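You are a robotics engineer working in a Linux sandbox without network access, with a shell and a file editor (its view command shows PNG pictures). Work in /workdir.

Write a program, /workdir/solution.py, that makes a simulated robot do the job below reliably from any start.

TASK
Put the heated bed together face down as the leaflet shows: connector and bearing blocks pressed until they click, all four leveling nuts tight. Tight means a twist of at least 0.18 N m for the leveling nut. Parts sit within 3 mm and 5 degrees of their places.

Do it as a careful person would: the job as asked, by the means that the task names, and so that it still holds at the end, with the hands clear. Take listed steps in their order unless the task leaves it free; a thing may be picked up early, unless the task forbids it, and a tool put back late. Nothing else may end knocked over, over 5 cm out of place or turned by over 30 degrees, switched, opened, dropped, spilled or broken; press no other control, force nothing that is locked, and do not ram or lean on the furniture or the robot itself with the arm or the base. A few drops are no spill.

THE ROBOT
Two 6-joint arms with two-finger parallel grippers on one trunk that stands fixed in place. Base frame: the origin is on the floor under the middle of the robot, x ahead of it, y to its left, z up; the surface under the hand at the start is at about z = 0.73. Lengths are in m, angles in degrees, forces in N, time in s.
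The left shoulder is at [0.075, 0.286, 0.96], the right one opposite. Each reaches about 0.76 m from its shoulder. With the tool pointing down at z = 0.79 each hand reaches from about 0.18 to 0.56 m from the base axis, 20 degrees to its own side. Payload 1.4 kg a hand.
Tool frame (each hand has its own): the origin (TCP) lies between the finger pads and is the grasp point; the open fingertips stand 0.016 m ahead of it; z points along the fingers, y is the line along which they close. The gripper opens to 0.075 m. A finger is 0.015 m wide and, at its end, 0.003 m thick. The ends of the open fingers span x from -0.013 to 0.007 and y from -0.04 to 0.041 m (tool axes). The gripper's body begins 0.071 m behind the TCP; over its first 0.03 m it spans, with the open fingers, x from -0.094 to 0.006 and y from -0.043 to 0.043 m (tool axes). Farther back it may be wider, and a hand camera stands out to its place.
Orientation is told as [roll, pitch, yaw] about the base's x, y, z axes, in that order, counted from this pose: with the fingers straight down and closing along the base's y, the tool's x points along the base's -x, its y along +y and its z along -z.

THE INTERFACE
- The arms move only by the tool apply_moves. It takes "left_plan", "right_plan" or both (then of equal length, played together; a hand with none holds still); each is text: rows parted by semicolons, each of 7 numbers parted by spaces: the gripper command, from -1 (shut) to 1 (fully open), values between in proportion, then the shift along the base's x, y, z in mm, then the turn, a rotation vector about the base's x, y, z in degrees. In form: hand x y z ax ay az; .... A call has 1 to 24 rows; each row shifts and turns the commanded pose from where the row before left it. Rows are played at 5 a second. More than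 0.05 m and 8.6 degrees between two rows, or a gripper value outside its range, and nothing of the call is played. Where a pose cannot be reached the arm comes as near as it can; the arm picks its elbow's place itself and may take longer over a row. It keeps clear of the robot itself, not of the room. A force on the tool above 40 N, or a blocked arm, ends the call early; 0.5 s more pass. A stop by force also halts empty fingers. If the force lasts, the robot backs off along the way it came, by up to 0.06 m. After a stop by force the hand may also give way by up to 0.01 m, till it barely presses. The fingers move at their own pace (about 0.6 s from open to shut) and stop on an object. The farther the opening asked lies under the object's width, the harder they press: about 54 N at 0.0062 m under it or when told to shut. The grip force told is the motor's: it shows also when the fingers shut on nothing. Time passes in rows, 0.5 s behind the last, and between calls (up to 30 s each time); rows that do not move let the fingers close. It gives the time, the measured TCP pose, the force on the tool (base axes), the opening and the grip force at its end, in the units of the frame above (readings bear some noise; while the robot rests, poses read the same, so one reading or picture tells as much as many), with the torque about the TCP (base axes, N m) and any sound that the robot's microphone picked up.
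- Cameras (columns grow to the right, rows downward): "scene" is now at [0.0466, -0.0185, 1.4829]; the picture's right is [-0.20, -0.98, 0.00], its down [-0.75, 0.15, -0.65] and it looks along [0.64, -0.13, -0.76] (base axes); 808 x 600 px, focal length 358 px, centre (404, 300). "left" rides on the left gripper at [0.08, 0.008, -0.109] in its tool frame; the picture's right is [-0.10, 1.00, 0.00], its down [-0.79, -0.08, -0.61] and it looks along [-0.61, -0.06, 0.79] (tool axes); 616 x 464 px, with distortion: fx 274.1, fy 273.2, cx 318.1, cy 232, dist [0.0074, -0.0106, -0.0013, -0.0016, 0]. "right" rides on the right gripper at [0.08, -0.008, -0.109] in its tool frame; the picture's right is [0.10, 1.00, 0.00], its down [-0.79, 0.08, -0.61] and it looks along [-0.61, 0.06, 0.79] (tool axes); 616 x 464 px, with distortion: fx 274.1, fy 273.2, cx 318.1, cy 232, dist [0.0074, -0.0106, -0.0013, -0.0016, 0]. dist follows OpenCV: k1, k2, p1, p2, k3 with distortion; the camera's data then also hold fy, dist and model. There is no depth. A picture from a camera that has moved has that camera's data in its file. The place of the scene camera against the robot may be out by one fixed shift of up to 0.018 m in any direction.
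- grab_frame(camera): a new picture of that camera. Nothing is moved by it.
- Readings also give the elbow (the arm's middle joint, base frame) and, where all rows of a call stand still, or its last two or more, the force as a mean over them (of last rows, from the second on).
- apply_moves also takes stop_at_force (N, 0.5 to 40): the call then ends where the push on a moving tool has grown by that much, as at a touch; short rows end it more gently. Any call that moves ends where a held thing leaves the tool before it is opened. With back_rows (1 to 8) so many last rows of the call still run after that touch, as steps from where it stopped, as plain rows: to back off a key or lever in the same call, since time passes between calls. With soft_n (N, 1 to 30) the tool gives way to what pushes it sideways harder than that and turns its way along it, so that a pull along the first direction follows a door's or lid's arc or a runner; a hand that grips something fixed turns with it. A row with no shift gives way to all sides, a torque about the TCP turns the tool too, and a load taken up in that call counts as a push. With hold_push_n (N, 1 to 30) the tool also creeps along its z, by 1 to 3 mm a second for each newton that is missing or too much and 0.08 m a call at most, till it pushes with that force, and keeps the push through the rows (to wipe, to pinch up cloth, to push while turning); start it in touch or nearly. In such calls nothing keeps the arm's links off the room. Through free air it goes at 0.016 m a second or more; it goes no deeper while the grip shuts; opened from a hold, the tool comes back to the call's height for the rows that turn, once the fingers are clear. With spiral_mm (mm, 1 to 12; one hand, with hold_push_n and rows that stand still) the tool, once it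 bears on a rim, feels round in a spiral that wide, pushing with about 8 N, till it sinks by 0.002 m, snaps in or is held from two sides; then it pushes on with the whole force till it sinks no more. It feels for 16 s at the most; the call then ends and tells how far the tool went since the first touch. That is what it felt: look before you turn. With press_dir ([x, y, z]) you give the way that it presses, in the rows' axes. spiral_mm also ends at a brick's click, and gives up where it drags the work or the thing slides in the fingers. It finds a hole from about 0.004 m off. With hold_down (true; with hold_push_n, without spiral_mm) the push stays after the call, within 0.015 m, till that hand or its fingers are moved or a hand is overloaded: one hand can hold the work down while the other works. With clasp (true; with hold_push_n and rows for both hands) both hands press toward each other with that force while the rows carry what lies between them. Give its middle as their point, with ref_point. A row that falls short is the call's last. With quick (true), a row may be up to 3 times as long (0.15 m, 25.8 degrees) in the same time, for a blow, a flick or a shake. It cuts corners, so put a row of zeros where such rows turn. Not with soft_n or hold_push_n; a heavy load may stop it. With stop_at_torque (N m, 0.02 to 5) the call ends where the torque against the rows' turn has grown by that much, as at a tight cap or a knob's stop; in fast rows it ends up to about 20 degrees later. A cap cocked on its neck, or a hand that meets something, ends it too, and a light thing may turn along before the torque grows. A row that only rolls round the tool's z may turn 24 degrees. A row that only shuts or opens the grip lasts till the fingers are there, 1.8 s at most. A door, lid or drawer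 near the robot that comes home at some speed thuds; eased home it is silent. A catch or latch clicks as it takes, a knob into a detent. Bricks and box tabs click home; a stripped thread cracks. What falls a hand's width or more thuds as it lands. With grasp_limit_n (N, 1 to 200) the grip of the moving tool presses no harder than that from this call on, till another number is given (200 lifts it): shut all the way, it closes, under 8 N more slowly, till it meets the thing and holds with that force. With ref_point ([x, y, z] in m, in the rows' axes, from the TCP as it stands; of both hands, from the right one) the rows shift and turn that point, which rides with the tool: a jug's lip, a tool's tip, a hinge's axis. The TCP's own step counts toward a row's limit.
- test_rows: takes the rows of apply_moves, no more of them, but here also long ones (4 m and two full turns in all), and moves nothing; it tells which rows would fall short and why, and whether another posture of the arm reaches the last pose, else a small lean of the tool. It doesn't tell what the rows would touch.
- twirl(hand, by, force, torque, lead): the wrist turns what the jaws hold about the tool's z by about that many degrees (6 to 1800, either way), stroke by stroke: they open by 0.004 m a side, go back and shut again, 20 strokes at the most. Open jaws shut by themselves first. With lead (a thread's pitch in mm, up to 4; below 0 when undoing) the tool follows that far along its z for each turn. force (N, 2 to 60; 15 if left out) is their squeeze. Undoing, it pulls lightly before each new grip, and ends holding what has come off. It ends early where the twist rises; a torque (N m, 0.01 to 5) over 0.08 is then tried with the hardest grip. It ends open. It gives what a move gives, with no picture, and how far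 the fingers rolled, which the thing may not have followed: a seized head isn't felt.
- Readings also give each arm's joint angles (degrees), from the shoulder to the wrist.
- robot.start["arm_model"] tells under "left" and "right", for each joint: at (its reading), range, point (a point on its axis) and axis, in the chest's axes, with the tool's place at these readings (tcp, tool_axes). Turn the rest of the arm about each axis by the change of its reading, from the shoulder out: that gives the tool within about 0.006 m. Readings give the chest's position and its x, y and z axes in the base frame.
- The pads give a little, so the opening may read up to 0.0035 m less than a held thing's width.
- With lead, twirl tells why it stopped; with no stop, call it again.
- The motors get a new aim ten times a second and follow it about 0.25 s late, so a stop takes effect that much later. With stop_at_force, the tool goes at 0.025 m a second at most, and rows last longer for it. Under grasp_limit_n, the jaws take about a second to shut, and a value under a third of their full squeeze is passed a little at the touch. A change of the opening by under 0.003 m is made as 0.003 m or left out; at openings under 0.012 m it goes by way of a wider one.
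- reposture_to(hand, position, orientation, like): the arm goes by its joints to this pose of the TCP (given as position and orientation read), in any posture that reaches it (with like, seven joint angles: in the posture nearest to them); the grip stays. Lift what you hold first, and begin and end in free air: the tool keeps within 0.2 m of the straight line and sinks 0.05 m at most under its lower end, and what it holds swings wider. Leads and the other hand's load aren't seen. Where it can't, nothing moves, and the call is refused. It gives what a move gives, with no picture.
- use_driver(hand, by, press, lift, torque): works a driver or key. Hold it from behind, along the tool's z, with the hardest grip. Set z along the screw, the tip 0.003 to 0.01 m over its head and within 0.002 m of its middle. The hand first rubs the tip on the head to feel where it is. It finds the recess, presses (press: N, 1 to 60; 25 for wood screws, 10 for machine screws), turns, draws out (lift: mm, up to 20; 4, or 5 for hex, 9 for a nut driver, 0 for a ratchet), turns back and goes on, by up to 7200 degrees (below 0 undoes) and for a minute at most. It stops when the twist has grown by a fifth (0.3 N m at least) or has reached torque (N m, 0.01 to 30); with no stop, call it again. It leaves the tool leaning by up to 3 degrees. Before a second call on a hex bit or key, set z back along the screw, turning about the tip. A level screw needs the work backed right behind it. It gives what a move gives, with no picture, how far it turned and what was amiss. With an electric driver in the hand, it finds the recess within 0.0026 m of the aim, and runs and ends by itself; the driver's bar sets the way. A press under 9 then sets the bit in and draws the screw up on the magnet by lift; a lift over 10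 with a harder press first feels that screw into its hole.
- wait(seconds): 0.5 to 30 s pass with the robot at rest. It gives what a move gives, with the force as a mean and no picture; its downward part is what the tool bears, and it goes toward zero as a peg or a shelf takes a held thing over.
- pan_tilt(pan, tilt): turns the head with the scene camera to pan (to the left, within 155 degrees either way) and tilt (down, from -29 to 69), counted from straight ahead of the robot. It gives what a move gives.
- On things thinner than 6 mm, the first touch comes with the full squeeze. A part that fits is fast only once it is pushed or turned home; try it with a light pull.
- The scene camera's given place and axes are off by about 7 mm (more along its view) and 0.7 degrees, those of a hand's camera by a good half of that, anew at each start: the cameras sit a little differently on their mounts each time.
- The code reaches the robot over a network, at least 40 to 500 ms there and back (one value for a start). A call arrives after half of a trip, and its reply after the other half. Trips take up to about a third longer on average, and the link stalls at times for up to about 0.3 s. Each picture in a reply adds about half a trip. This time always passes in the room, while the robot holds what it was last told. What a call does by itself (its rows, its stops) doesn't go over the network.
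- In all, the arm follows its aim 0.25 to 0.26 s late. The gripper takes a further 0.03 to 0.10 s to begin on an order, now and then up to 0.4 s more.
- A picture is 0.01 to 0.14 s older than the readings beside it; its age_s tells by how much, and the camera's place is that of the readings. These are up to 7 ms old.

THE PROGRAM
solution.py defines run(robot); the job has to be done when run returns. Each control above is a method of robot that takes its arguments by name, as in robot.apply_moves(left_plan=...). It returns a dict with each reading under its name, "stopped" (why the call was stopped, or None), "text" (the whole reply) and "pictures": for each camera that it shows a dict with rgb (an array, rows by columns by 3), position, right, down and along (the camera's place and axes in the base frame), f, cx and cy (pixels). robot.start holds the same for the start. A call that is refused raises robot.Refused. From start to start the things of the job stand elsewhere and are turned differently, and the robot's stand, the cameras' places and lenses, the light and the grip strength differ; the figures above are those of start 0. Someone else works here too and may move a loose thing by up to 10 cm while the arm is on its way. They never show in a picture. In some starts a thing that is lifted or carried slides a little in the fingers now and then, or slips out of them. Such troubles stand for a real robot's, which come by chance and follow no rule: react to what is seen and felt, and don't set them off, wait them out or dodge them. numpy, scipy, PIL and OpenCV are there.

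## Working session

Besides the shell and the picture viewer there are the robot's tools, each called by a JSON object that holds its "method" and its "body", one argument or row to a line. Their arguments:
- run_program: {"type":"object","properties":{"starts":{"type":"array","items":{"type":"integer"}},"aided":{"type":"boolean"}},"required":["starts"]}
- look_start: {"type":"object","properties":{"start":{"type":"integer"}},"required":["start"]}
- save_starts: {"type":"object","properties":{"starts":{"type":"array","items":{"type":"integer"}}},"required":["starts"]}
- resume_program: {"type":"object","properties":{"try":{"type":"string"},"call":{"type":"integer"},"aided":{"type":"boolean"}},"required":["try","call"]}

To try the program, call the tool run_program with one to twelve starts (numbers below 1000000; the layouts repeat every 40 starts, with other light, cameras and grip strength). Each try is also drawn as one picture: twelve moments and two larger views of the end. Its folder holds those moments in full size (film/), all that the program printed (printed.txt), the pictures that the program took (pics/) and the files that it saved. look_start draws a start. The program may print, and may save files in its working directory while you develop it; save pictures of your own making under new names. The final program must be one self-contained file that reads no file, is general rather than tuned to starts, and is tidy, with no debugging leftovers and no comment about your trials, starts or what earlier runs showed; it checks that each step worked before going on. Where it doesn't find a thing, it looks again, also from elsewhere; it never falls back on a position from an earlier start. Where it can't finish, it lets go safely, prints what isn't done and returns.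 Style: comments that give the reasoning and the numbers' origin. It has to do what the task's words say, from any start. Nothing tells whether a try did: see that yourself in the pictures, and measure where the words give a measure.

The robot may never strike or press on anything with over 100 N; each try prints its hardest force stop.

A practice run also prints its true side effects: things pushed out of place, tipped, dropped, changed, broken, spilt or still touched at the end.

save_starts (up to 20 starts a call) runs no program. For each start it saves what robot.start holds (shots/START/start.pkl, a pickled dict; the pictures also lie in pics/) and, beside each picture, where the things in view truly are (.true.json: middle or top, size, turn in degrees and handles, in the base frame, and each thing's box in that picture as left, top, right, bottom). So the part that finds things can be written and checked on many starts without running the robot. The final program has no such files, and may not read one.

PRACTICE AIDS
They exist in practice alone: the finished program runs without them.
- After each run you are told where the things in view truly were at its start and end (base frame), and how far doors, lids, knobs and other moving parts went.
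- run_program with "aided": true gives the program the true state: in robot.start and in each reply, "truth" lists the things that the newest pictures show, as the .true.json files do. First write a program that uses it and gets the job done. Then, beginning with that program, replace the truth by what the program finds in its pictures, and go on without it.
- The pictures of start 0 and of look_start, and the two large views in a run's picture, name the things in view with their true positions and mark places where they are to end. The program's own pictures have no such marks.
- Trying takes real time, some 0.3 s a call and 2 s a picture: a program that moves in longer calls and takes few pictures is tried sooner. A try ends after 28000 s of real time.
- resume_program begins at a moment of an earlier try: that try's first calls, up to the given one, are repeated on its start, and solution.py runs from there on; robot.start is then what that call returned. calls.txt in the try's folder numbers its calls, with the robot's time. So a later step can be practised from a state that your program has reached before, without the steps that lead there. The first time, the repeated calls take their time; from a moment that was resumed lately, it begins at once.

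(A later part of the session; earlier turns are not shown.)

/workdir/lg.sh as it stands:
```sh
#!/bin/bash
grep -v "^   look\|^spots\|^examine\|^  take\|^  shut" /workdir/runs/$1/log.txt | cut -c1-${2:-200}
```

```bash
cd /workdir && cat src/90_job.py src/85_nuts.py
```

```text
# ---------------------------------------------------------------------------
# The job, in the leaflet's order.
# ---------------------------------------------------------------------------

class Step:
    """One part and its seat on the plate (mm). lowest: how far below or above that the hand has to have room."""

    def __init__(self, kind, place, fit, lowest=0):
        self.kind, self.seat, self.fit, self.lowest = kind, pose(p=np.array(place) * MM), fit, lowest * MM

    def part(self, cell):
        there = (part for part in cell.mounted if norm((part.pose - self.seat)[:3, 3]) < MM)
        return next((part for part in there if part.kind is self.kind), None)

    def done(self, cell):
        return self.part(cell) is not None and self.part(cell).tight


STEPS = [Step(RELIEF, (*STUDS[0], 0), fit_relief),
         Step(CONNECTOR, (*SOCKET, 0), fit_connector, -2),
         Step(SHORT_SPACER, (*STUDS[0], 5), fit_spacer),
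         *(Step(TALL_SPACER, (*stud, 0), fit_spacer) for stud in STUDS[1:]),
         Step(CARRIAGE, (0, 0, 18), fit_carriage),
         *(Step(BLOCK, (x, 0, 22), fit_block, -2) for x in (-22, 22)),
         *(Step(NUT, (*stud, 22), fit_nut, 3) for stud in STUDS)]
SNAPPING, UNDER_CARRIAGE = (CONNECTOR, BLOCK), (RELIEF, SHORT_SPACER, TALL_SPACER)


def choose_carry(cell, step):
    """Of the loose parts of this kind the nearest that can go straight to the seat, else the cheapest.
    If other parts keep the hands from all of them, one of those is put aside."""
    seat, options = cell.plate @ step.seat, []
    goals = twins(step.kind, shifted(seat, step.lowest * UP))
    parts = sorted((p for p in cell.loose if p.kind is step.kind), key=lambda p: norm(p.centre - seat[:3, 3]))
    for part in parts:
        with contextlib.suppress(Trouble):
            options.append((part, next_carry(cell, part, goals)))
            if options[-1][1].final and not options[-1][1].bold:
                return options[-1]
    if options:
        return min(options, key=lambda option: option[1].cost)
    for part in parts:
        others = sorted((p for p in cell.loose if p is not part), key=lambda p: norm(p.centre - part.centre))
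        things = cell.furniture() + cell.assembly()
        for other in others[::-1] if within_grasp(cell, part, things, True) else ():
            if within_grasp(cell, part, things + [(other.kind.shape, other.pose)], True):
                things.append((other.kind.shape, other.pose))
                continue
            with contextlib.suppress(Trouble):
                return other, next_carry(cell, other, reserved=[(PLATE, pose(p=p.centre)) for p in (part, other)])
    raise Trouble(f"no grip brings the {step.kind.name} to its place" if parts else f"no {step.kind.name} is found")


def hemmed_in(cell, plate):
    """The loose parts that no hand could take any more when their turn comes, with the plate at this pose."""
    def built_before(kind):
        last = max(i for i, step in enumerate(STEPS) if step.kind is kind)
        return [(PLATE, plate)] + [(step.kind.shape, plate @ step.seat) for step in STEPS[:last]]

    return [part for part in cell.loose if not within_grasp(cell, part, cell.furniture() + built_before(part.kind))
            and within_grasp(cell, part, cell.furniture(), True)]


def make_room(cell):
    """Brings the bare plate near, having put aside the parts that it would run into or shut off."""
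    stuck = []
    for _ in range(14):
        goal = better_place(cell, stuck)
        way = [cell.plate] if goal is None else swept(cell, goal)
        parts = ([] if goal is None else in_the_way(cell, goal)) + hemmed_in(cell, way[-1])
        parts = [part for part in dict.fromkeys(parts) if part not in stuck and part.kind is not CARRIAGE]
        reserved = [(PLATE, T) for T in way] + [(step.kind.shape, way[-1] @ step.seat) for step in STEPS]
        if parts:
            try:
                carry = next_carry(cell, parts[0], reserved=reserved)
            except Trouble:
                stuck.append(parts[0])
                continue
            P('===== aside', parts[0].kind.name, carry.cost, carry.arm.side, parts[0].centre * 1e3, carry.goal[:3, 3] * 1e3)  #D
            set_down(take(cell, parts[0], carry), carry.goal)
        elif goal is None:
            return
        else:
            drag_plate(cell, goal)


def mount(cell, step):
    for _ in range(6):
        part, carry = choose_carry(cell, step)
        P('=====', carry.arm.reply['time'], part.kind.name, 'final' * carry.final, 'cost', carry.cost, carry.arm.side, 'from', part.centre * 1e3, deg(angle_between(part.pose[:3, 2], UP)), 'to', carry.goal[:3, 3] * 1e3, deg(angle_between(carry.goal[:3, 2], UP)), 'tilts', *[deg(angle_between((T @ carry.tool)[:3, 2], -UP)) for T in (carry.start, carry.goal)], carry.tool[:3, 3] * 1e3, carry.width * 1e3, deg(carry.arm.joints(carry.goal @ carry.tool)).round())  #D
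        planned_on = cell.plate
        hold = take(cell, part, carry)
        if carry.final:
            cell.begun.add(STEPS.index(step))
            seat = shifted(inverse(planned_on) @ carry.goal, -step.lowest * UP)
            return put_on(hold, seat, step.fit)
        set_down(hold, carry.goal)
    raise Trouble(f"the {step.kind.name} cannot be got into a grip that suits its place")


def do(cell, step):
    part = step.part(cell) or mount(cell, step)
    if part.kind is NUT:
        screw_down(cell, part)
    elif part.kind in SNAPPING:
        if not part.tight:
            press_home(cell, part)
    elif not in_place(cell, part, [cell.look(cell.working, at_plate=True)]):
        raise Trouble(f"the {part.kind.name} did not stay in its place")
    else:
        part.tight = True


def free_hand(cell):
    """Gets the working hand clear. What it holds goes back to where it was taken from."""
    arm, hold = cell.working, cell.hold
    if arm is None:
        return
    if hold and grips_it(arm, hold.carry.width):
        rise(arm, 40 * MM)
        set_down(hold, hold.carry.start)
    cell.hold = None
    if arm.grip < -0.9:
        arm.set_opening(arm.opening + 12 * MM)
    rise(arm, 40 * MM)


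def take_stock(cell):
    """After a mishap nothing is taken for granted: plate, mounted parts and loose parts are all looked at."""
    free_hand(cell)
    cell.check_plate()
    for step in (STEPS[i] for i in sorted(cell.begun)):
        part = step.part(cell)
        if part is None:  # one that is missing may have slipped out of the fingers right into its place
            part = seated(step.kind, step.seat)
            if missing(cell, step.kind) and in_place(cell, part):
                cell.mounted.append(part)
            continue
        fast = part.kind in START_HEIGHTS and part.raised < START_HEIGHTS[part.kind] / 2
        hidden = part.kind in UNDER_CARRIAGE and not any(other.kind is CARRIAGE for other in cell.loose)
        if not fast and not hidden and not in_place(cell, part):
            cell.mounted.remove(part)
    survey(cell)


def assemble(cell):
    """Does whichever step comes first of those not done. A step may fail eight times before the job is given up."""
    failures, fresh = collections.Counter(), False
    while True:
        if "pop" in cell.sounds and cell.hold is None:  # something has come loose, and the sound does not tell what
            cell.sounds.clear()
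            for part in cell.mounted:
                if part.kind in SNAPPING:
                    part.raised, part.tight, fresh = START_HEIGHTS[part.kind], False, False
        step = next((step for step in STEPS if not step.done(cell)), None)
        try:
            if not cell.calibrated:
                cell.calibrate()
                survey(cell)
            elif not fresh:
                take_stock(cell)
            fresh = True
            if not cell.mounted:
                make_room(cell)
            step = next((step for step in STEPS if not step.done(cell)), None)
            if step is None:
                return
            checkpoint(cell, f'{STEPS.index(step):02d}')  #D
            do(cell, step)
        except (Trouble, cell.robot.Refused) as trouble:
            P('TROUBLE', trouble, cell.working and cell.working.reply['time'], where(trouble))  #D
            failures[step] += 1
            if failures[step] > 8:
                raise Trouble(str(trouble)) from trouble
            if cell.working:
                cell.mishaps.append((cell.working, cell.working.tool()))
            fresh = False


def run(robot):
    cell = Cell(robot)
    try:
        assemble(cell)
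    except Trouble as trouble:
        print(f"Stopped, because {trouble}.")
        with contextlib.suppress(Trouble, robot.Refused):
            free_hand(cell)
    for arm in cell.arms.values():
        with contextlib.suppress(Trouble, robot.Refused):
            park(arm)
    left = collections.Counter(step.kind.name for step in STEPS if not step.done(cell))
    undone = ", ".join(f"{n} x {name}" for name, n in left.items())
    print(f"Not done: {undone}." if left else "The heated bed is together.")


# ---------------------------------------------------------------------------
# The nuts: six turns of 0.8 mm, then tight. The tool's roll axis passes 44 mm
# beside the fingertips, so a turn of the upright hand takes the whole arm along,
# whose friction drags the plate about. Tilted by 15 degrees, the wrist stays over
# the nut, and only its soft joints move.
# ---------------------------------------------------------------------------

NUT_WIDTH, STROKE_OPENING, THREAD_LENGTH = 38 * MM, 48 * MM, START_HEIGHTS[NUT]
TIGHT = 0.30  # N m over the wrist's own friction; the task asks 0.18, and the reading is good to about 0.05


def turn_about(arm, centre, angle, drop, **options):
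    """Turns the tool about the vertical through the centre, lowering it at once by drop, as far as the arm
    reaches. False if it was stopped."""
    start, way = arm.tool(), [arm.q]
    for t in eased(int(abs(angle) / rad(6.7)) + 1):
        q = arm.solve(shifted(turned(start, rot_z(angle * t), centre), -drop * min(1, 4 * t) * UP), -RESERVE)
        if q is None:
            break
        way.append(q)
    return arm.glide(way[1:] or way, **options)


def fit_nut(hold, seat):
    """Onto the stud's tip, and a first turn in the grip that carried it, so that it stays when that opens."""
    next(start_on(hold, seat, 10, 2.5, 1.6, (0.6, 1.5, 30)))
    arm, centre = hold.arm, (hold.cell.plate @ seat)[:3, 3]
    turns = -rad(np.arange(0, 46, 5))
    rooms = Terrain(hold.cell.things()).room([turned(arm.tool(), rot_z(a), centre) for a in turns], NUT_WIDTH)
    turn_about(arm, centre, turns[max(np.cumprod(rooms > MM).sum() - 1, 0)], 3 * MM)


class Spanner:
    """A hand that works a mounted nut by strokes, each from the azimuth first down to last."""

    def __init__(self, cell, nut):
        self.cell, self.nut, self.terrain = cell, nut, Terrain(cell.things())
        best = (np.inf,)
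        for arm, tilt in itertools.product(cell.arms.values(), rad([12, 17, 22, 27, 33])):
            azimuths = bearing(arm, self.seat) + rad(np.arange(-150, 151, 5))
            tools = np.array([self.tool(azimuth, tilt, 0) for azimuth in azimuths])
            room = self.terrain.room(tools, STROKE_OPENING)
            costs = np.where(room > 1.5 * MM, posture_costs(arm, tools) + 2 * np.exp(-room / (3 * MM)), np.inf)
            for last, n in itertools.product(range(len(costs)), range(6, 38, 2)):
                if last + n < len(costs):
                    cost = costs[last:last + n + 1].max() + 60 / n + ((tilt - rad(16)) / rad(12)) ** 2
                    best = min(best, (cost, arm, tilt, azimuths[last + n], azimuths[last]), key=lambda b: b[0])
        if not np.isfinite(best[0]):
            raise Trouble("no hand has room to turn the leveling nut")
        _, self.arm, self.tilt, self.first, self.last = best
        self.friction = []  # the twist that was read at the ends of free strokes
        P('  spanner', self.arm.side, best[0], 'tilt', deg(self.tilt), 'az', deg(self.first - bearing(self.arm, self.seat)), deg(self.last - bearing(self.arm, self.seat)))  #D

    @property
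    def seat(self):
        return apply(self.cell.plate, self.nut.pose[:3, 3])

    def tool(self, azimuth, tilt=None, height=None):
        """The fingertips reach 3.5 mm past the middle of the nut's rim, and a little less far the more the hand is
        tilted, which keeps their corners off the carriage."""
        tilt, height = tilt or self.tilt, self.nut.raised if height is None else height
        R = tool_axes(azimuth, tilt)
        return pose(R, self.seat + (height + 7.7 * MM + max(tilt - rad(17), 0) * 8 * MM) * UP - 12.5 * MM * R[:, 2])

    def azimuth(self):
        ahead = heading(self.arm.tool() @ pose(POINTING_DOWN))
        middle = (self.first + self.last) / 2
        return middle + (ahead - middle + np.pi) % (2 * np.pi) - np.pi

    def look(self):
        """Measures the plate, which a stroke may have pushed, and how high the nut still is."""
        cell, nut = self.cell, self.nut
        cell.gauge.loosen(1.5 * MM, rad(1.5))
        view = cell.look(self.arm, at_plate=True)
        seat = cell.plate @ nut.pose
        sight = Sight(view, NUT, cell.assembly(but=nut))
        expected = shifted(seat, nut.raised * UP)
        T, score = refine([sight], expected, spread((0.3, 0.3, 1), 0.5), reaches=(6, 4, 3, 2, 1.5))
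        P('  nut', self.arm.reply['time'], score, view.on_plate, mmdeg(difference(T, seat)), 'gap', mmdeg(self.arm.gap(self.tool(self.azimuth()), TCP))[:3], truth_gap(cell, Part(NUT, seat))); shot(view, NUT, T, f'{score:.2f} {view.on_plate}')  #D
        if view.on_plate is None or score < 0.25:
            raise Trouble("the leveling nut or the plate is not where it should be")
        nut.raised = float(np.clip(T[2, 3] - seat[2, 3], 0, THREAD_LENGTH + MM))

    def approach(self, azimuth):
        self.cell.use(self.arm).set_opening(STROKE_OPENING, 12)
        hover_over(self.arm, self.terrain, self.tool(azimuth), STROKE_OPENING, 14 * MM)
        self.look()
        descend(self.arm, self.tool(azimuth), 4 * MM)

    def grip_at(self, azimuth, squeeze):
        """Goes round the nut with open fingers, and takes hold of it."""
        arm, start = self.arm, self.azimuth()
        arm.anchor(arm.q)  # long turns leave the robot's command a few tenths of a mm off each time
        shares = eased(int(abs(azimuth - start) / rad(7)) + 1)
        arm.glide([arm.reach(self.tool(start + (azimuth - start) * t)) for t in shares])
        self.look()
        arm.aim(self.tool(azimuth), TCP, (2 * MM, rad(3), rad(15)), (-1 * MM, 1.5 * MM), 4)
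        arm.set_opening(0, squeeze)
        if not grips_it(arm, NUT_WIDTH):
            raise Trouble("the fingers did not get hold of the leveling nut")

    def stroke(self):
        """Turns the nut on in a light grip. False if it met resistance."""
        arm = self.arm
        self.grip_at(self.first, 12)
        free = turn_about(arm, self.seat, self.last - self.azimuth(), 1.5 * MM, stop_at_torque=0.12)
        P('  stroke', free, deg(self.azimuth() - self.last), arm.reading('force'), arm.reading('wrist_torque'))  #D
        if free:
            self.friction.append(arm.reading("wrist_torque")[2])
        arm.set_opening(STROKE_OPENING)
        return free

    def undo(self):
        """A stroke the other way, for a nut that has begun askew."""
        self.grip_at(self.last, FIRM)
        turn_about(self.arm, self.seat, self.first - self.azimuth(), 0)
        self.arm.set_opening(STROKE_OPENING)

    def tighten(self):
        """Turns on, bearing down with 10 N so that the plate does not turn along, until the twist is enough.
        That rises by about 0.012 N m a degree, and no step goes over half the way. False if the stroke ends first."""
        arm, friction = self.arm, np.clip(np.median(self.friction or [0.1]), 0.04, 0.12)
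        self.look()
        settle(arm, self.tool(self.azimuth()))
        arm.set_opening(0, FIRM)
        start, angle, tight = arm.tool(), rad(8), 0
        down, end = arm.strain(-10 * UP, apply(inverse(start), self.seat)), self.azimuth() - self.last + rad(10)
        while tight < 2 and angle < end:  # a single reading may be noise
            q = arm.solve(turned(start, rot_z(-angle), self.seat), -RESERVE)
            if q is None or not arm.play([q + down] * 2) or not grips_it(arm, NUT_WIDTH):
                break
            P('  twist', deg(angle), deg(difference(arm.tool(), start)[5]), arm.reading('force'), arm.reading('wrist_torque'), friction)  #D
            lacking = friction + TIGHT - arm.reading("wrist_torque")[2]
            tight += lacking < 0
            angle += rad(np.clip(lacking / 0.03, 2, 8))
        arm.play([arm.q + down / 2, arm.q])
        arm.set_opening(STROKE_OPENING, 12)
        return tight == 2


def screw_down(cell, nut):
    spanner, binds = Spanner(cell, nut), 0
    spanner.approach(spanner.first)
    for _ in range(int(12 * 2 * np.pi / (spanner.first - spanner.last))):  # twice the turns that the thread takes
        if spanner.stroke():
            binds = 0
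            continue
        binds += 1
        rise(spanner.arm, 20 * MM)
        spanner.approach(spanner.first)
        if nut.raised < THREAD_LENGTH / 2 and spanner.tighten():
            nut.raised, nut.tight = 0.0, True
            rise(spanner.arm, 35 * MM)
            cell.gauge.loosen(2 * MM, rad(2))
            return
        if nut.raised > THREAD_LENGTH / 2 and binds % 3 == 0:
            spanner.undo()
            spanner.undo()
    raise Trouble("the leveling nut does not get tight")
```

```bash
cd /workdir && ./lg.sh 037_start66 210 | sed -n 1,150p
```

```text
better place 19.98 5.36 [542.9  21.6 748.8] [-72.9 -34.1   0.    0.    0.    0. ]
===== aside bearing block 2.11 right [414.  -28.5 754.3] [310.   57.5 730. ]
  set [ 0.4 -1.1  0.8  0.1  0.4 -0.3]
better place 19.94 4.66 [542.8  20.9 748.8] [-72.8 -33.4   0.    0.    0.    0. ]
drag -1.11 left 1 [-53.3  56.7  24.5] 24.0
  dragged 4.2 [5.5, -0.9, 0.6] [1.3 2.8 0.  0.  0.  1.2]
better place 4.66 4.34 [477.6  -8.6 748.8] [-7.6 -3.9  0.   0.   0.   0. ]
drag -1.24 left 1 [-53.3  56.7  24.5] 24.0
  dragged 4.2 [4.1, -1.4, 1.5] [1.1 0.8 0.  0.  0.  0.6]
better place 4.05 3.15 [474.5 -11.2 748.8] [-14.5  18.7   0.    0.    0.   -7.5]
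drag -1.39 right 1 [53.8 56.2 24.8] 16.0
  dragged 4.2 [0.2, -5.2, 0.9] [-1.4 -2.5  0.   0.   0.  -0.4]
better place 1.82 1.82 [460.2   2.9 748.8] None
SAVED c00_198 call 198 cpu 36.06
===== 429.4 strain relief final cost 2.7 left from [470.7 211.9 748.5] 0.0 to [405.3 -52.2 748.8] 0.0 tilts 24.0 24.0 [22.  27.7 18.5] 16.9 [-48.  46.  91.  28.  17.  48.]
  try 462.5 looks 2 miss [-0.5  0.4  0.   0.5  1.   0.5] height 6.2
  at [-0.4  0.5 29.1  0.9  1.2 -0.2] read [-0.7  0.6 29.3] [-1.4, 1.7, 5.6]
   depth fix [-0.3  0.   0.2]
  try 482.7 looks 2 miss [ 0.7 -0.   0.   0.7  0.8 -0.1] height 2.81
  at [ 1.   0.3 20.8  1.2  1.2 -0.3] read [ 0.9 -0.1 21.6] [0.0, 1.6, 0.5]
   depth fix [-0.7  0.1  0.4]
  try 491.3 looks 2 miss [-0.4  1.1  0.   1.1  1.7  0.3] height 1.92
  at [ 0.6  0.2  0.8  1.5  1.8 -0. ] read [-0.1  1.  -0.1] [-0.6, 0.9, 1.4]
   depth fix [-0.5  0.1  0.3]
  in place? strain relief 0.72 [-0.2 -0.1  0.3  1.5  0.8  0.6] 127 #243 TRUE-mine [ 1.  -0.5 -0.3] tilt 0 yaw -1
SAVED c01_243 call 243 cpu 38.57
===== 502.8 connector  cost 7.57 left from [443.7 265.6 748. ] 90.0 to [450.  217.5 742. ] 0.0 tilts 36.0 54.0 [ -0.  -13.4  21.9] 18.0 [-17.  32. 147. -51.  13.  12.]
  set [-1.3  1.1  0.5  0.1  0.2  0.2]
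===== 553.1 connector final cost 1.76 left from [447.5 219.3 752. ] 0.0 to [400.4   7.6 746.8] 0.0 tilts 0.0 0.0 [ 0.   0.  26.5] 12.0 [-44.  58.  66.  57.  -1. -44.]
  try 585.2 looks 2 miss [-0.4 -0.8  0.  -0.9 -0.3 -0. ] height 4.26
  at [ 2.9  1.8  8.2  7.6 -7.3  0. ] read [2.7 1.3 7.3] [-1.6, 1.9, 3.9]
  at [ 0.5 -0.2  7.4  7.2 -6.4 -0.1] read [-2.  -2.9  6. ] [-0.5, -0.9, 2.9]
  at [ 0.3 -0.2  7.1  7.2 -6.3 -0. ] read [-2.7 -3.8  5.5] [2.5, -3.1, 5.7]
  at [ 0.4 -0.2  6.4  7.1 -6.3  0.1] read [-2.7 -4.   4.1] [1.4, -0.7, 7.8]
  at [ 0.4 -0.2  6.4  7.2 -6.3  0.1] read [-2.7 -4.   4.1] [1.4, -0.7, 7.8]
  try 613.4 looks 3 miss [ 0.5 -0.1  0.  -0.3 -0.5  0.1] height 2.8
  at [ 3.9 -1.7  8.1 -6.9 -9.   0.1] read [ 3.8 -2.2  8.4] [-2.6, 2.6, 3.1]
  at [-0.1 -0.5  7.7 -6.6 -8.2 -0.9] read [-2.4  1.3  8.1] [-2.3, -0.5, 2.6]
  at [-0.1 -0.5  7.7 -6.6 -8.1 -0.8] read [-3.3  2.   7.8] [-3.2, -2.4, 4.2]
  at [ 0.5 -0.3  6.3 -6.6 -8.3 -0.6] read [-3.   1.9  5.6] [-1.8, -2.6, 8.9]
  at [ 0.5 -0.3  6.3 -6.5 -8.3 -0.6] read [-3.   1.9  5.6] [-1.8, -2.6, 8.9]
  try 640.9 looks 3 miss [-0.3 -0.  -0.  -0.6 -0.1 -0. ] height 3.49
  at [-2.6  3.   8.1  9.2  4.5 -0.1] read [-2.6  2.5  7.9] [-2.7, 2.3, 3.3]
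  at [-0.8 -0.1  7.2  8.4  4.5 -0.3] read [ 1.2 -2.   6.7] [0.8, 2.5, 3.5]
  at [ 0.8 -0.4  6.6  8.3  4.1 -0.4] read [ 3.4 -3.1  6.1] [3.5, 3.5, 3.8]
  at [ 0.7 -0.3  5.9  8.5  4.4 -0.5] read [ 3.3 -3.6  4.2] [2.3, 2.7, 9.9]
  at [ 0.7 -0.3  5.9  8.5  4.4 -0.5] read [ 3.3 -3.6  4.2] [2.3, 2.7, 9.9]
  at [ 0.8 -0.2  5.3  0.1  0.2 -0.3] read [ 2.7 -2.1  3.6] [-1.7, 2.7, 6.6]
  press 10 True [-1.3, 0.4, 11.8] [-0.   0.1  0.  -0.  -0.1 -0.1] []
TEXT #343 661.0 apply_moves ['heard: snap']
  press 16 True [0.4, 1.9, 17.1] [-0.1  0.7  0.1 -0.6 -0.1 -0.1] ['snap']
SAVED c02_346 call 346 cpu 46.51
===== 666.0 short spacer final cost 1.63 left from [587.1 354.6 748.5] 0.0 to [404.4 -49.4 753.8] 0.0 tilts 18.0 18.0 [-3.6  0.  18.4] 16.0 [-45.  53.  76.  34.  -1.   1.]
  try 701.8 looks 2 miss [-0.4  0.4  0.  -0.4  0.7  0.4] height 4.14
  at [ 0.6 -0.3 22.9 -0.3  0.7 -0.3] read [-0.1  0.6 21.9] [-2.0, 2.5, 3.4]
   depth fix [-0.6  0.7  0.7]
  try 718.3 looks 3 miss [ 0.4  0.1  0.  -0.2  1.2 -0.6] height 4.62
  at [ 0.  -0.3 13.4 -0.4  1.6 -0.8] read [-0.2 -0.  13.7] [-0.4, 0.8, 1.3]
   depth fix [-0.  0.  0.]
  in place? short spacer 0.82 [-0.3  0.1  0.3 -2.  -0.7  0. ] 86 #388 TRUE-mine [-0.  -0.  -0.3] tilt 0 yaw 0
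SAVED c03_388 call 388 cpu 48.13
===== 730.4 tall spacer final cost 2.73 left from [380.4 104.6 739. ] 0.0 to [404.6  58.7 748.8] 0.0 tilts 30.0 30.0 [-6.7  0.  23.7] 16.0 [-35.  32. 118.   1.   2.   6.]
  try 762.8 looks 2 miss [ 0.2  0.3  0.   0.4 -0.2 -0. ] height 4.12
  at [ 0.4  0.4 21.2  0.5  0.3 -0. ] read [ 0.9  0.4 21.9] [-0.7, -0.1, 2.3]
   depth fix [-0.3  0.2  0.2]
  at [ 0.3  0.3 10.1  0.4  0.5 -0. ] read [ 0.8  0.7 10.9] [0.5, 0.6, 1.6]
  in place? tall spacer 0.92 [-0.3  0.2  0.4 -1.  -2.   0. ] 125 #419 TRUE-mine [0.  0.  0.2] tilt 0 yaw 0
SAVED c04_419 call 419 cpu 49.88
===== 773.7 tall spacer final cost 2.59 left from [377.1 162.2 739. ] 0.0 to [514.6  58.3 748.8] 0.0 tilts 18.0 18.0 [-3.6  0.  22.9] 16.0 [-28.  59.  65.  40.   3.  14.]
  try 806.8 looks 3 miss [ 0.2  0.3  0.  -0.9  0.7  2.1] height 4.32
  at [ 0.6  0.3 22.7 -0.9  0.8  2.1] read [ 0.2  0.3 22.2] [0.1, 0.2, 1.2]
   depth fix [-0.4  0.1  0.3]
  at [ 1.5  0.1 12.7 -0.9  0.7  2.1] read [ 1.3  0.2 12.4] [0.0, 0.1, -0.3]
  in place? tall spacer 0.9 [-0.1  0.1  1.2 -0.8 -1.9  0. ] 98 #451 TRUE-mine [ 1.  -1.   0.2] tilt 0 yaw 0
SAVED c05_451 call 451 cpu 51.62
===== 817.4 tall spacer final cost 1.66 left from [418.1 437.2 739. ] 0.0 to [514.3 -50.7 748.8] 0.0 tilts 30.0 30.0 [-4.5  0.  19.8] 16.0 [-38.  63.  61.  27.   3.   8.]
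  try 853.3 looks 2 miss [-0.5 -0.2  0.   0.   0.6  1.1] height 2.87
  at [ 0.9  0.  21.5  0.2  0.5  0.8] read [ 0.3  0.1 20.6] [-1.4, 0.6, 1.1]
   depth fix [-0.6  0.4  0.3]
  at [ 1.6 -0.1 13.8  0.2  0.4  0.8] read [ 1.  -0.  12.8] [0.2, 0.1, 1.0]
  in place? tall spacer 0.86 [-0.1  0.3  0.7  0.8 -1.5  0. ] 72 #484 TRUE-mine [-0.  -0.   0.2] tilt 0 yaw 0
SAVED c06_484 call 484 cpu 53.09
===== 867.5 carriage final cost 3.02 left from [601.3 260.6 756. ] 0.01 to [460.7   3.  766.8] 0.0 tilts 17.99 18.0 [-55.  -45.6  13.9] 22.0 [-35.  41.  95.  29.   9.  35.]
  try 915.8 looks 4 miss [-0.3 -0.5  0.  -0.5 -0.1  0.1] height 2.56
  at [-0.2  0.   3.2 -0.2  0.3  0.2] read [-0.4 -0.3  3.7] [-0.2, 0.7, 1.2]
   depth fix [ 0.1 -0.  -0.1]
  in place? carriage 0.81 [0.2 0.1 0.1 0.  0.  0.2] 224 #525 TRUE-mine [0.  0.  0.2] tilt 0 yaw 0
SAVED c07_525 call 525 cpu 55.22
===== 420.7 bearing block final cost 1.21 right from [310.   57.7 742.3] 0.0 to [460.1 -18.2 768.8] 0.0 tilts 12.0 12.0 [-0.  -1.9 22.8] 26.0 [ 36.  55.  66.  47.  -9. -30.]
  try 979.6 looks 4 miss [-0.8  0.   0.  -0.4 -0.3  0.6] height 3.73
  at [-0.6  0.1  0.6 -1.4  0.8  0.7] read [-1.4 -0.5  1.1] [-1.4, -1.6, 2.6]
   depth fix [ 0.4  0.  -0.4]
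  press 10 True [2.4, 1.1, 13.0] [ 0.   0.3  0.1 -0.2  0.2 -0.1] []
  press 16 True [2.5, 0.1, 17.7] [-0.   0.4  0.2 -0.2  0.3 -0. ] []
TEXT #563 987.6 apply_moves ['heard: snap']
  press 22 True [0.6, 0.5, 23.5] [ 0.   0.6  0.6 -0.4  0.8 -0. ] ['snap']
SAVED c08_566 call 566 cpu 59.31
===== 992.6 bearing block final cost 1.9 right from [ 652.7 -228.8  754.3] 0.0 to [458.8  26.6 768.8] 0.0 tilts 30.0 30.0 [-0.  -4.5 21.8] 26.0 [ 45.  49.  81.  26. -22. -35.]
  try 1026.6 looks 2 miss [ 0.3  0.5  0.  -0.  -0.2 -0.1] height 5.04
  at [ 0.4 -0.3  0.7 -0.3 -0.3 -0.2] read [ 0.3 -0.1  0.5] [0.2, -0.3, 2.0]
   depth fix [-0.3 -0.   0.2]
  press 10 True [0.9, 0.0, 11.0] [-0.1  0.2  0.2 -0.   0.5  0. ] []
  press 16 True [-0.9, 0.5, 18.1] [-0.1  0.4  0.3  0.2  0.7 -0. ] []
TEXT #594 1034.9 apply_moves ['heard: snap']
  press 22 True [-0.6, -0.3, 23.2] [ 0.1  0.7  0.6  0.1  0.9 -0.1] ['snap']
SAVED c09_597 call 597 cpu 62.58
===== 929.2 leveling nut final cost 2.06 left from [ 382.3 -126.2  741.7] 26.08 to [403.7 -50.8 773.8] 0.0 tilts 12.74 24.0 [-4.7  0.  18.2] 38.0 [-45.  46.  85.  25.  -1.   2.]
  try 1087.2 looks 3 miss [0.3 0.1 0.  0.3 0.  0.8] height 2.89
  at [-1.2  0.   6.1  0.2  1.2  0.6] read [-1.9  0.1  5.8] [-2.4, 2.7, 3.3]
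   depth fix [ 0.6 -0.7 -0.6]
  spanner right 2.51 tilt 12.0 az 90.0 -90.0
  nut 1118.8 0.85 115 [ 0.   0.2  4.7 -0.1 -0.8 -0. ] gap [ -0.2   2.7 -11.7] #637 TRUE-mine [-1. -0.  5.] tilt 0 yaw 0
  nut 1127.3 0.8 121 [-0.1  0.1  4.9  0.1 -0.6 -0. ] gap [0.5 2.3 3.4] #644 TRUE-mine [-1. -0.  5.] tilt 0 yaw 0
  stroke True 0.85 [-2.8, -2.4, 1.1] [0.08, -0.21, 0.05]
  nut 1151.2 0.83 121 [-0.   0.1  4.7  0.2 -0.9 -0. ] gap [-0.9  1.7 -0. ] #654 TRUE-mine [-1. -0.  5.] tilt 0 yaw 0
  stroke True 0.43 [-2.3, -2.1, 1.3] [-0.01, 0.04, 0.06]
  nut 1173.1 0.83 124 [-0.1  0.2  4.  -0.2 -0.9 -0. ] gap [-1.7  1.3 -0.6] #662 TRUE-mine [-1. -0.  4.] tilt 0 yaw 0
  stroke True 0.8 [-2.4, -2.8, 1.0] [-0.01, 0.12, 0.06]
  nut 1199.8 0.8 117 [-0.1  0.1  3.6  0.2 -0.7 -0. ] gap [-1.5  0.5 -0.3] #673 TRUE-mine [-1.  1.  4.] tilt 0 yaw 0
  stroke True 0.71 [-3.2, -2.6, 0.6] [0.1, -0.1, 0.03]
  nut 1222.5 0.83 115 [-0.1  0.2  3.2 -0.  -0.9 -0. ] gap [-1.1  1.3  0.1] #681 TRUE-mine [-1.  1.  3.] tilt 0 yaw 0
  stroke True 0.65 [-2.4, -1.8, 1.1] [-0.06, 0.08, 0.05]
  nut 1243.5 0.82 119 [-0.2  0.1  2.8  0.1 -0.9 -0. ] gap [-0.9  0.9 -0.2] #689 TRUE-mine [-1.  1.  3.] tilt 0 yaw 0
  stroke True 0.55 [-2.6, -2.4, 1.2] [0.03, -0.08, 0.03]
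  nut 1264.5 0.83 121 [-0.2  0.   2.7 -0.1 -1.1 -0. ] gap [-1.6  1.3  0.1] #697 TRUE-mine [-1. -0.  3.] tilt 0 yaw 0
  stroke True 0.58 [-1.7, -0.9, 0.7] [-0.03, 0.02, 0.06]
  nut 1287.8 0.82 119 [-0.1 -0.   2.4 -0.1 -1.  -0. ] gap [-0.8  1.   0.7] #706 TRUE-mine [ 1. -1.  2.] tilt 0 yaw 0
  stroke True 0.6 [-2.6, -2.7, 0.2] [0.05, -0.04, 0.09]
  nut 1309.2 0.81 117 [-0.2 -0.1  2.  -0.  -1.  -0. ] gap [-1.3  1.7 -0. ] #714 TRUE-mine [1. 0. 2.] tilt 0 yaw 0
  stroke True 0.78 [-2.4, -1.6, 1.0] [-0.06, 0.08, 0.04]
  nut 1332.1 0.82 124 [-0.1 -0.1  1.6 -0.1 -1.  -0. ] gap [-1.9  1.2 -0.6] #723 TRUE-mine [1. 0. 1.] tilt 0 yaw 0
  stroke True 0.59 [-2.5, -3.0, 1.1] [-0.02, -0.02, 0.04]
  nut 1354.9 0.82 122 [-0.2 -0.   1.2 -0.1 -1.  -0. ] gap [-1.2  1.3  0. ] #732 TRUE-mine [1. 0. 1.] tilt 0 yaw 0
  stroke True 0.66 [-2.1, -3.0, 1.1] [-0.16, 0.13, 0.02]
  nut 1378.3 0.8 121 [-0.1 -0.   0.8 -0.  -1.  -0. ] gap [-1.7  0.3 -0.3] #740 TRUE-mine [1. 0. 1.] tilt 0 yaw 0
  stroke True 0.64 [-3.0, -2.3, 0.2] [0.07, -0.15, 0.07]
  nut 1399.7 0.79 116 [-0.   0.   0.4  0.  -1.  -0. ] gap [-1.1  1.6 -0.4] #748 TRUE-mine [-0. -1.  0.] tilt 0 yaw 0
  stroke True 0.71 [-2.5, -2.2, 0.3] [0.13, -0.07, 0.01]
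  nut 1420.8 0.78 112 [-0.1  0.1 -0.1  0.2 -0.8 -0. ] gap [-0.9  0.7  0.3] #756 TRUE-mine [ 1. -1.  0.] tilt 0 yaw 0
  stroke True 0.61 [-3.3, -2.1, 0.8] [0.12, -0.04, 0.03]
  nut 1442.4 0.8 107 [ 0.   0.2 -0.7 -0.2 -0.9 -0. ] gap [-1.5  0.4 -0.1] #764 TRUE-mine [-0.  0. -1.] tilt 0 yaw 0
  stroke True 0.67 [-2.9, -1.7, 0.4] [-0.12, 0.1, 0.06]
  nut 1465.2 0.77 104 [-0.   0.3 -1.3 -0.3 -1.  -0. ] gap [-1.5  1.2 -0.3] #772 TRUE-mine [-0.  0. -1.] tilt 0 yaw 0
  stroke True 0.52 [-1.6, -1.5, 0.8] [-0.16, 0.16, 0.08]
  nut 1485.6 0.79 92 [-0.1  0.1 -1.3 -0.  -0.9 -0. ] gap [-1.9  0.9 -0.3] #780 TRUE-mine [-0.  0. -1.] tilt 0 yaw 0
  stroke True 0.63 [-1.2, -2.2, 0.9] [-0.15, 0.26, 0.07]
  nut 1505.4 0.77 99 [-0.1 -0.  -1.7 -0.  -0.9  0. ] gap [-1.5  1.3  0.4] #788 TRUE-mine [-0.  0. -2.] tilt 0 yaw 0
  stroke True 1.04 [-2.0, -1.8, 0.1] [-0.09, 0.18, 0.07]
  nut 1529.5 0.76 96 [ 0.   0.1 -2.3 -0.  -0.9 -0. ] gap [-1.6  0.8  0.1] #797 TRUE-mine [-1.  0. -2.] tilt 0 yaw 0
  stroke True 0.55 [-2.4, -1.7, 1.1] [-0.07, 0.16, 0.07]
```

```bash
cd /workdir && cat src/80_fitting.py
```

```text
# ---------------------------------------------------------------------------
# Putting a part on. The holes are at most half a mm wider than their pegs, and
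# cameras and pulses are good to about one; the pegs' round tips and a search
# make up the rest.
# ---------------------------------------------------------------------------

# Where to try, in steps along and across the camera's line of sight. A single picture tells least along it.
SEARCH = [(0, 0), (0, 0), (1, 0), (-1, 0), (0.5, 0.8), (0.5, -0.8), (-0.5, 0.8), (-0.5, -0.8), (2, 0), (-2, 0), (0, 0)]


def off_seat(hold, seat, **options):
    """Looks how far the part, which bears on the assembly, is from its seat."""
    hold.cell.gauge.loosen(0.4 * MM, rad(0.2))
    at = difference(hold.look(strained=True, at_plate=True, **options), hold.cell.plate @ seat)
    P('  at', sighted(hold, at), 'read', sighted(hold, difference(hold.pose, hold.cell.plate @ seat))[:3], hold.arm.reading('force'))  #D
    return at


def line_up(hold, entry, within):
    """Brings the part to where the shoulder alone lowers it to the entry, a pose on the plate, by turns looking
    and pulsing. within: the allowed miss across (mm), in lean and in turn (degrees). Gives how high it hangs."""
    cell, arm, within = hold.cell, hold.arm, np.r_[within[0] * MM, rad(within[1:])]
    short = (cell.plate @ entry)[2, 3] + 5 * MM - hold.pose[2, 3]
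    if short > 2 * MM:
        hold.lift(short)
    if arm.adrift:
        arm.anchor(arm.q)
    for attempt in range(7):
        hold.look(slid=not attempt, at_plate=True)
        if hold.view.on_plate is None and attempt > 2:
            raise Trouble("the bed plate is no longer where it was")
        target = cell.plate @ entry
        tool = hold.tool_for(target)
        if not attempt and not hold.suits(tool, Terrain(cell.things())):
            raise Trouble(f"the {hold.kind.name} has shifted too far in the fingers")
        shoulder, gap = arm.levers(hold.point)[:, 1], difference(target, hold.pose)
        miss = shoulder * gap[2] / shoulder[2] - gap
        # After three rounds, anything will do from where the search still has a chance.
        allowed, sunken = (1.3 * within, 0) if attempt < 3 else (within + np.r_[2 * MM, rad([2, 1.5])], 2.5 * MM)
        near = np.array([norm(miss[:2]), norm(miss[3:5]), abs(miss[5])]) < allowed
        if near.all() and -8 * MM < gap[2] < sunken and hold.view.on_plate is not None:
            P('  try', hold.arm.reply['time'], 'looks', attempt + 1, 'miss', sighted(hold, miss), 'height', -gap[2] * 1e3)  #D
            return -gap[2]
        if attempt in (0, 1, 3, 4) and (not near[1] or norm(gap[:3]) > 25 * MM):
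            # A glide strays by up to a centimetre, so it keeps well above the pegs.
            if -gap[2] < 10 * MM:
                hold.lift(gap[2] + 14 * MM)
            straight(arm, hold.tool_for(moved(target, shoulder * 14 * MM / shoulder[2])), 5 * MM)
        arm.aim(tool, hold.point, within, (1.5 * MM, 6 * MM), 7)
    raise Trouble(f"the hand does not get the {hold.kind.name} over its place")


def start_on(hold, seat, entry, deep, pitch, within, twist=0):
    """Lowers the part here and there over its seat, and yields each time that it has gone on. All in mm and degrees.
    entry: how high over its seat it meets the peg. deep: how far it has sunk from there once it has found the way.
    pitch: the step of the search. within: as in line_up. twist: of the wobble."""
    arm, entry, deep = hold.arm, entry * MM, deep * MM
    along = hold.cell.plate[:3, :3].T @ unit((hold.pose - arm.camera())[:3, 3] * (1, 1, 0))
    for i, (ahead, aside) in enumerate(np.array(SEARCH) * pitch * MM):
        height = line_up(hold, shifted(seat, ahead * along + aside * np.cross(UP, along) + entry * UP), within)
        command = arm.lower(height + deep + 7 * MM, hold.point)  # presses with 3 to 5 N
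        for size in rad([1.2, 2.5]):
            if hold.pose[2, 3] > (hold.cell.plate @ seat)[2, 3] + entry - deep - 2 * MM:
                arm.wobble(command, size, rad(twist) + size / 2)
        if hold.snapped:
            yield
        at = off_seat(hold, seat)[:3]
        slide = hold.misjudged(at, (0.8, 0.8, np.inf))  # supposing that it is on the peg
        if norm(at[:2]) < 5 * MM and at[2] + slide[2] < entry - deep:
            hold.correct(slide)
            yield
        elif norm(at[:2]) < 5 * MM and i == 0 and at[2] > entry - 0.7 * deep:
            hold.correct(hold.misjudged(at - entry * UP, (np.inf, np.inf, 1)))
    raise Trouble(f"the {hold.kind.name} does not go on")


def slide_home(hold, seat):
    """Down the stud, 12 mm at a time, and at last 3 mm more than is left, which presses with about 2 N."""
    height = hold.part.pose[2, 3] - (hold.cell.plate @ seat)[2, 3]
    while height > 14 * MM:
        hold.lift(-12 * MM)
        height = min(off_seat(hold, seat, slid=True)[2], height - 6 * MM)
    hold.lift(-height - 3 * MM)


def press(arm, point):
    """Bears straight down at a point of the tool, harder and harder until something is heard. Beyond some 28 N the
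    robot soon takes the arm for blocked and eases off, so the last two pushes are only brief ones."""
    start, earlier = arm.q, len(arm.sounds)
    for force in (10, 16, 22, 28, 34, 41):
        command = start + arm.strain(-force * UP, point)
        going = arm.play([start + arm.strain((3 - force) * UP, point), command, command])
        P('  press', force, going, arm.reading('force'), deg(arm.q - start), arm.sounds[earlier:])  #D
        if arm.sounds[earlier:] or (not going and "blocked" not in arm.reply["stopped"]):
            break
    if going:
        arm.play([arm.q + share * (command - arm.q) for share in (0.6, 0.3, 0)])


def press_in(hold):
    if not hold.snapped:
        press(hold.arm, hold.point)
    return hold.snapped


# The studs' round tips end 31 mm over the plate and bear from about 29.5 mm; the relief's pin and the socket are
# 7 mm high, the carriage's pins 6 mm.

def fit_relief(hold, seat):
    """Onto the stud, then turned about that until the second hole meets its pin."""
    next(start_on(hold, seat, 29.5, 5, 1.6, (0.6, 2, 1.5)))
    next(start_on(hold, seat, 7, 3, 0, (3, 3, 1.2), 3))
    slide_home(hold, seat)


def fit_spacer(hold, seat):
    next(start_on(hold, seat, 29.5 - seat[2, 3] / MM, 5, 1.6, (0.6, 2, 30)))
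    slide_home(hold, seat)


def fit_carriage(hold, seat):
    next(start_on(hold, seat, 12, 4, 1.2, (0.6, 1.5, 0.5)))
    slide_home(hold, seat)


def fit_block(hold, seat):
    hold.arm.set_opening(0, HARDEST)
    for _ in start_on(hold, seat, 6, 2, 1, (0.5, 1.5, 1.5), 1):
        if press_in(hold):
            return
        at = off_seat(hold, seat, slid=True)[:3]
        if at[2] > 3 * MM:  # it has only stood on the pins' tops
            hold.correct(hold.misjudged(at - 6 * MM * UP, (np.inf, np.inf, 1)))
            continue
        # It is on its pins, but held so askew that its edge bears on the carriage. Loosened, it rights itself.
        hold.loosen(shifted(seat, START_HEIGHTS[BLOCK] * UP))
        if press_in(hold):
            return


def fit_connector(hold, seat):
    """The plug (16 x 9) has 0.4 mm to spare in the socket and no chamfer, so set down flat it only rests on the rim.
    Tipped, one corner dips 1 mm into the opening from anywhere within 3 mm. That corner is drawn into the
    socket's, where the plug sinks; then it is set upright and pressed."""
    cell, arm, tries = hold.cell, hold.arm, []
    arm.set_opening(0, HARDEST)
    terrain = Terrain(cell.things())
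    for corner in np.array([(x, y, 0) for x in (-1, 1) for y in (-1, 1)]):
        tipped = pose(rot(rad([-9 * corner[1], 6 * corner[0], 0])), (corner * (5.2, 1.7, 0) + 6 * UP) * MM)
        entry = seat @ tipped @ pose(p=-corner * (8, 4.5, 0) * MM)
        tool = hold.tool_for(cell.plate @ entry)
        if hold.suits(shifted(tool, -4 * MM * UP), terrain):
            tries.append((min(posture_costs(arm, tool[None])[0], 99), entry, seat[:3, :3] @ unit(corner)))
    for _, entry, towards in sorted(tries, key=lambda t: t[0])[:3] * 2:
        arm.lower(line_up(hold, entry, (0.9, 2, 1)) + 4 * MM, hold.point)
        touching, start = off_seat(hold, seat)[2], arm.q
        for side, down in ((2.5, 2), (4.5, 2.5), (3.5, 7)):  # N; the plate begins to slide at about 5 N
            arm.wobble(start + arm.strain(side * cell.plate[:3, :3] @ towards - down * UP, hold.point), 0, rad(2))
            off_seat(hold, seat)  #D
        at = off_seat(hold, seat, slid=True)
        if at[2] < max(touching - 2 * MM, 4 * MM) and norm(at[:2]) < 4 * MM:
            upright = [moved(arm.tool() @ pose(p=hold.point), -t * at * (0, 0, 0, 1, 1, 0)) for t in eased(6)]
            down = arm.spring(-6 * UP, hold.point)
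            arm.glide([arm.reach(T @ pose(p=-hold.point)) + down for T in upright])
            off_seat(hold, seat, slid=True)  #D
            if press_in(hold):
                return
    raise Trouble("the connector does not go in")


def seated(kind, seat):
    """The entry for a part that has just been put on."""
    part = Part(kind, seat)
    part.raised = START_HEIGHTS.get(kind, 0.0)
    return part


def put_on(hold, seat, fit):
    """Carries the part to its seat on the plate, fits it and lets go. Gives its entry among the mounted."""
    cell = hold.cell
    pegs = max(seat[2, 3] + 7 * MM, 31 * MM * (hold.kind is not CONNECTOR))
    hold.travel(hold.tool_for(shifted(cell.plate @ seat, (pegs - seat[2, 3] + 17 * MM) * UP)))
    part = seated(hold.kind, seat)
    try:
        fit(hold, seat)
    except Trouble:
        if not hold.snapped:
            raise
    if hold.snapped:
        part.raised, part.tight = 0.0, True
    cell.mounted.append(part)
    hold.let_go()
    cell.gauge.loosen(1 * MM, rad(0.5))
    return part


def press_home(cell, part):
    """Presses a connector or block that may be sitting loose in its place, with the shut fingertips."""
    def top():
        return apply(cell.plate @ part.pose, part.kind.shape.corners[:, 2].max() * UP)

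    terrain, arm = Terrain(cell.things()), cell.use(cell.nearer_arm(top()))
    axes = [tool_axes(bearing(arm, top()) + a, b) for a in rad(range(-90, 91, 15)) for b in rad(range(0, 31, 6))]
    tools = np.array([pose(R, top() + 4 * MM * UP - R @ TIPS) for R in axes])
    R = axes[(posture_costs(arm, tools) + 9 * (terrain.room(tools, 0) < 2 * MM)).argmin()]
    arm.set_opening(0, HARDEST)
    travel(arm, arm.reach(pose(R, top() + 18 * MM * UP - R @ TIPS)), exact=True)
    if cell.look(arm, at_plate=True).on_plate is None:
        raise Trouble("the bed plate is no longer where it was")
    T = pose(R, top() - R @ TIPS)
    arm.aim(T, TIPS, (1.2 * MM, rad(3), rad(10)), (4 * MM, 9 * MM))
    arm.lower(3 * MM - arm.gap(T, TIPS)[2], TIPS)
    press(arm, TIPS)
    rise(arm, 35 * MM)
    part.raised, part.tight = 0.0, True


def in_place(cell, part, views=()):
    """Whether a mounted part shows at its seat, within the 3 mm and 5 degrees of the task, in one of these
    pictures or else in one of two more."""
    views, kind = list(views), part.kind
    for i in range(len(views) + 2):
        if i == len(views):
            centre = apply(cell.plate, part.centre)
            views.append(cell.look_at(cell.nearer_arm(centre), centre, views))
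        seat = shifted(cell.plate @ part.pose, part.raised * UP)
        sight = Sight(views[i], kind, cell.assembly(but=part))
        T, score = refine([sight], seat, spread((0.5, 0.5, 2), (1.5, 1.5, 2)), reaches=(5, 4, 3, 2, 1.5))
        off = difference(T, seat)
        P('  in place?', kind.name, score, mmdeg(off), views[i].on_plate, truth_gap(cell, Part(kind, seat))); shot(views[i], kind, T, f'in {score:.2f}')  #D
        if views[i].on_plate is not None and score > FITS:
            if norm(off[:3]) < 2.5 * MM and norm(off[3:6 if kind.period else 5]) < rad(4):
                return True
    if all(view.on_plate is None for view in views[-2:]):
        raise Trouble("the bed plate is no longer where it was")
    return False
```

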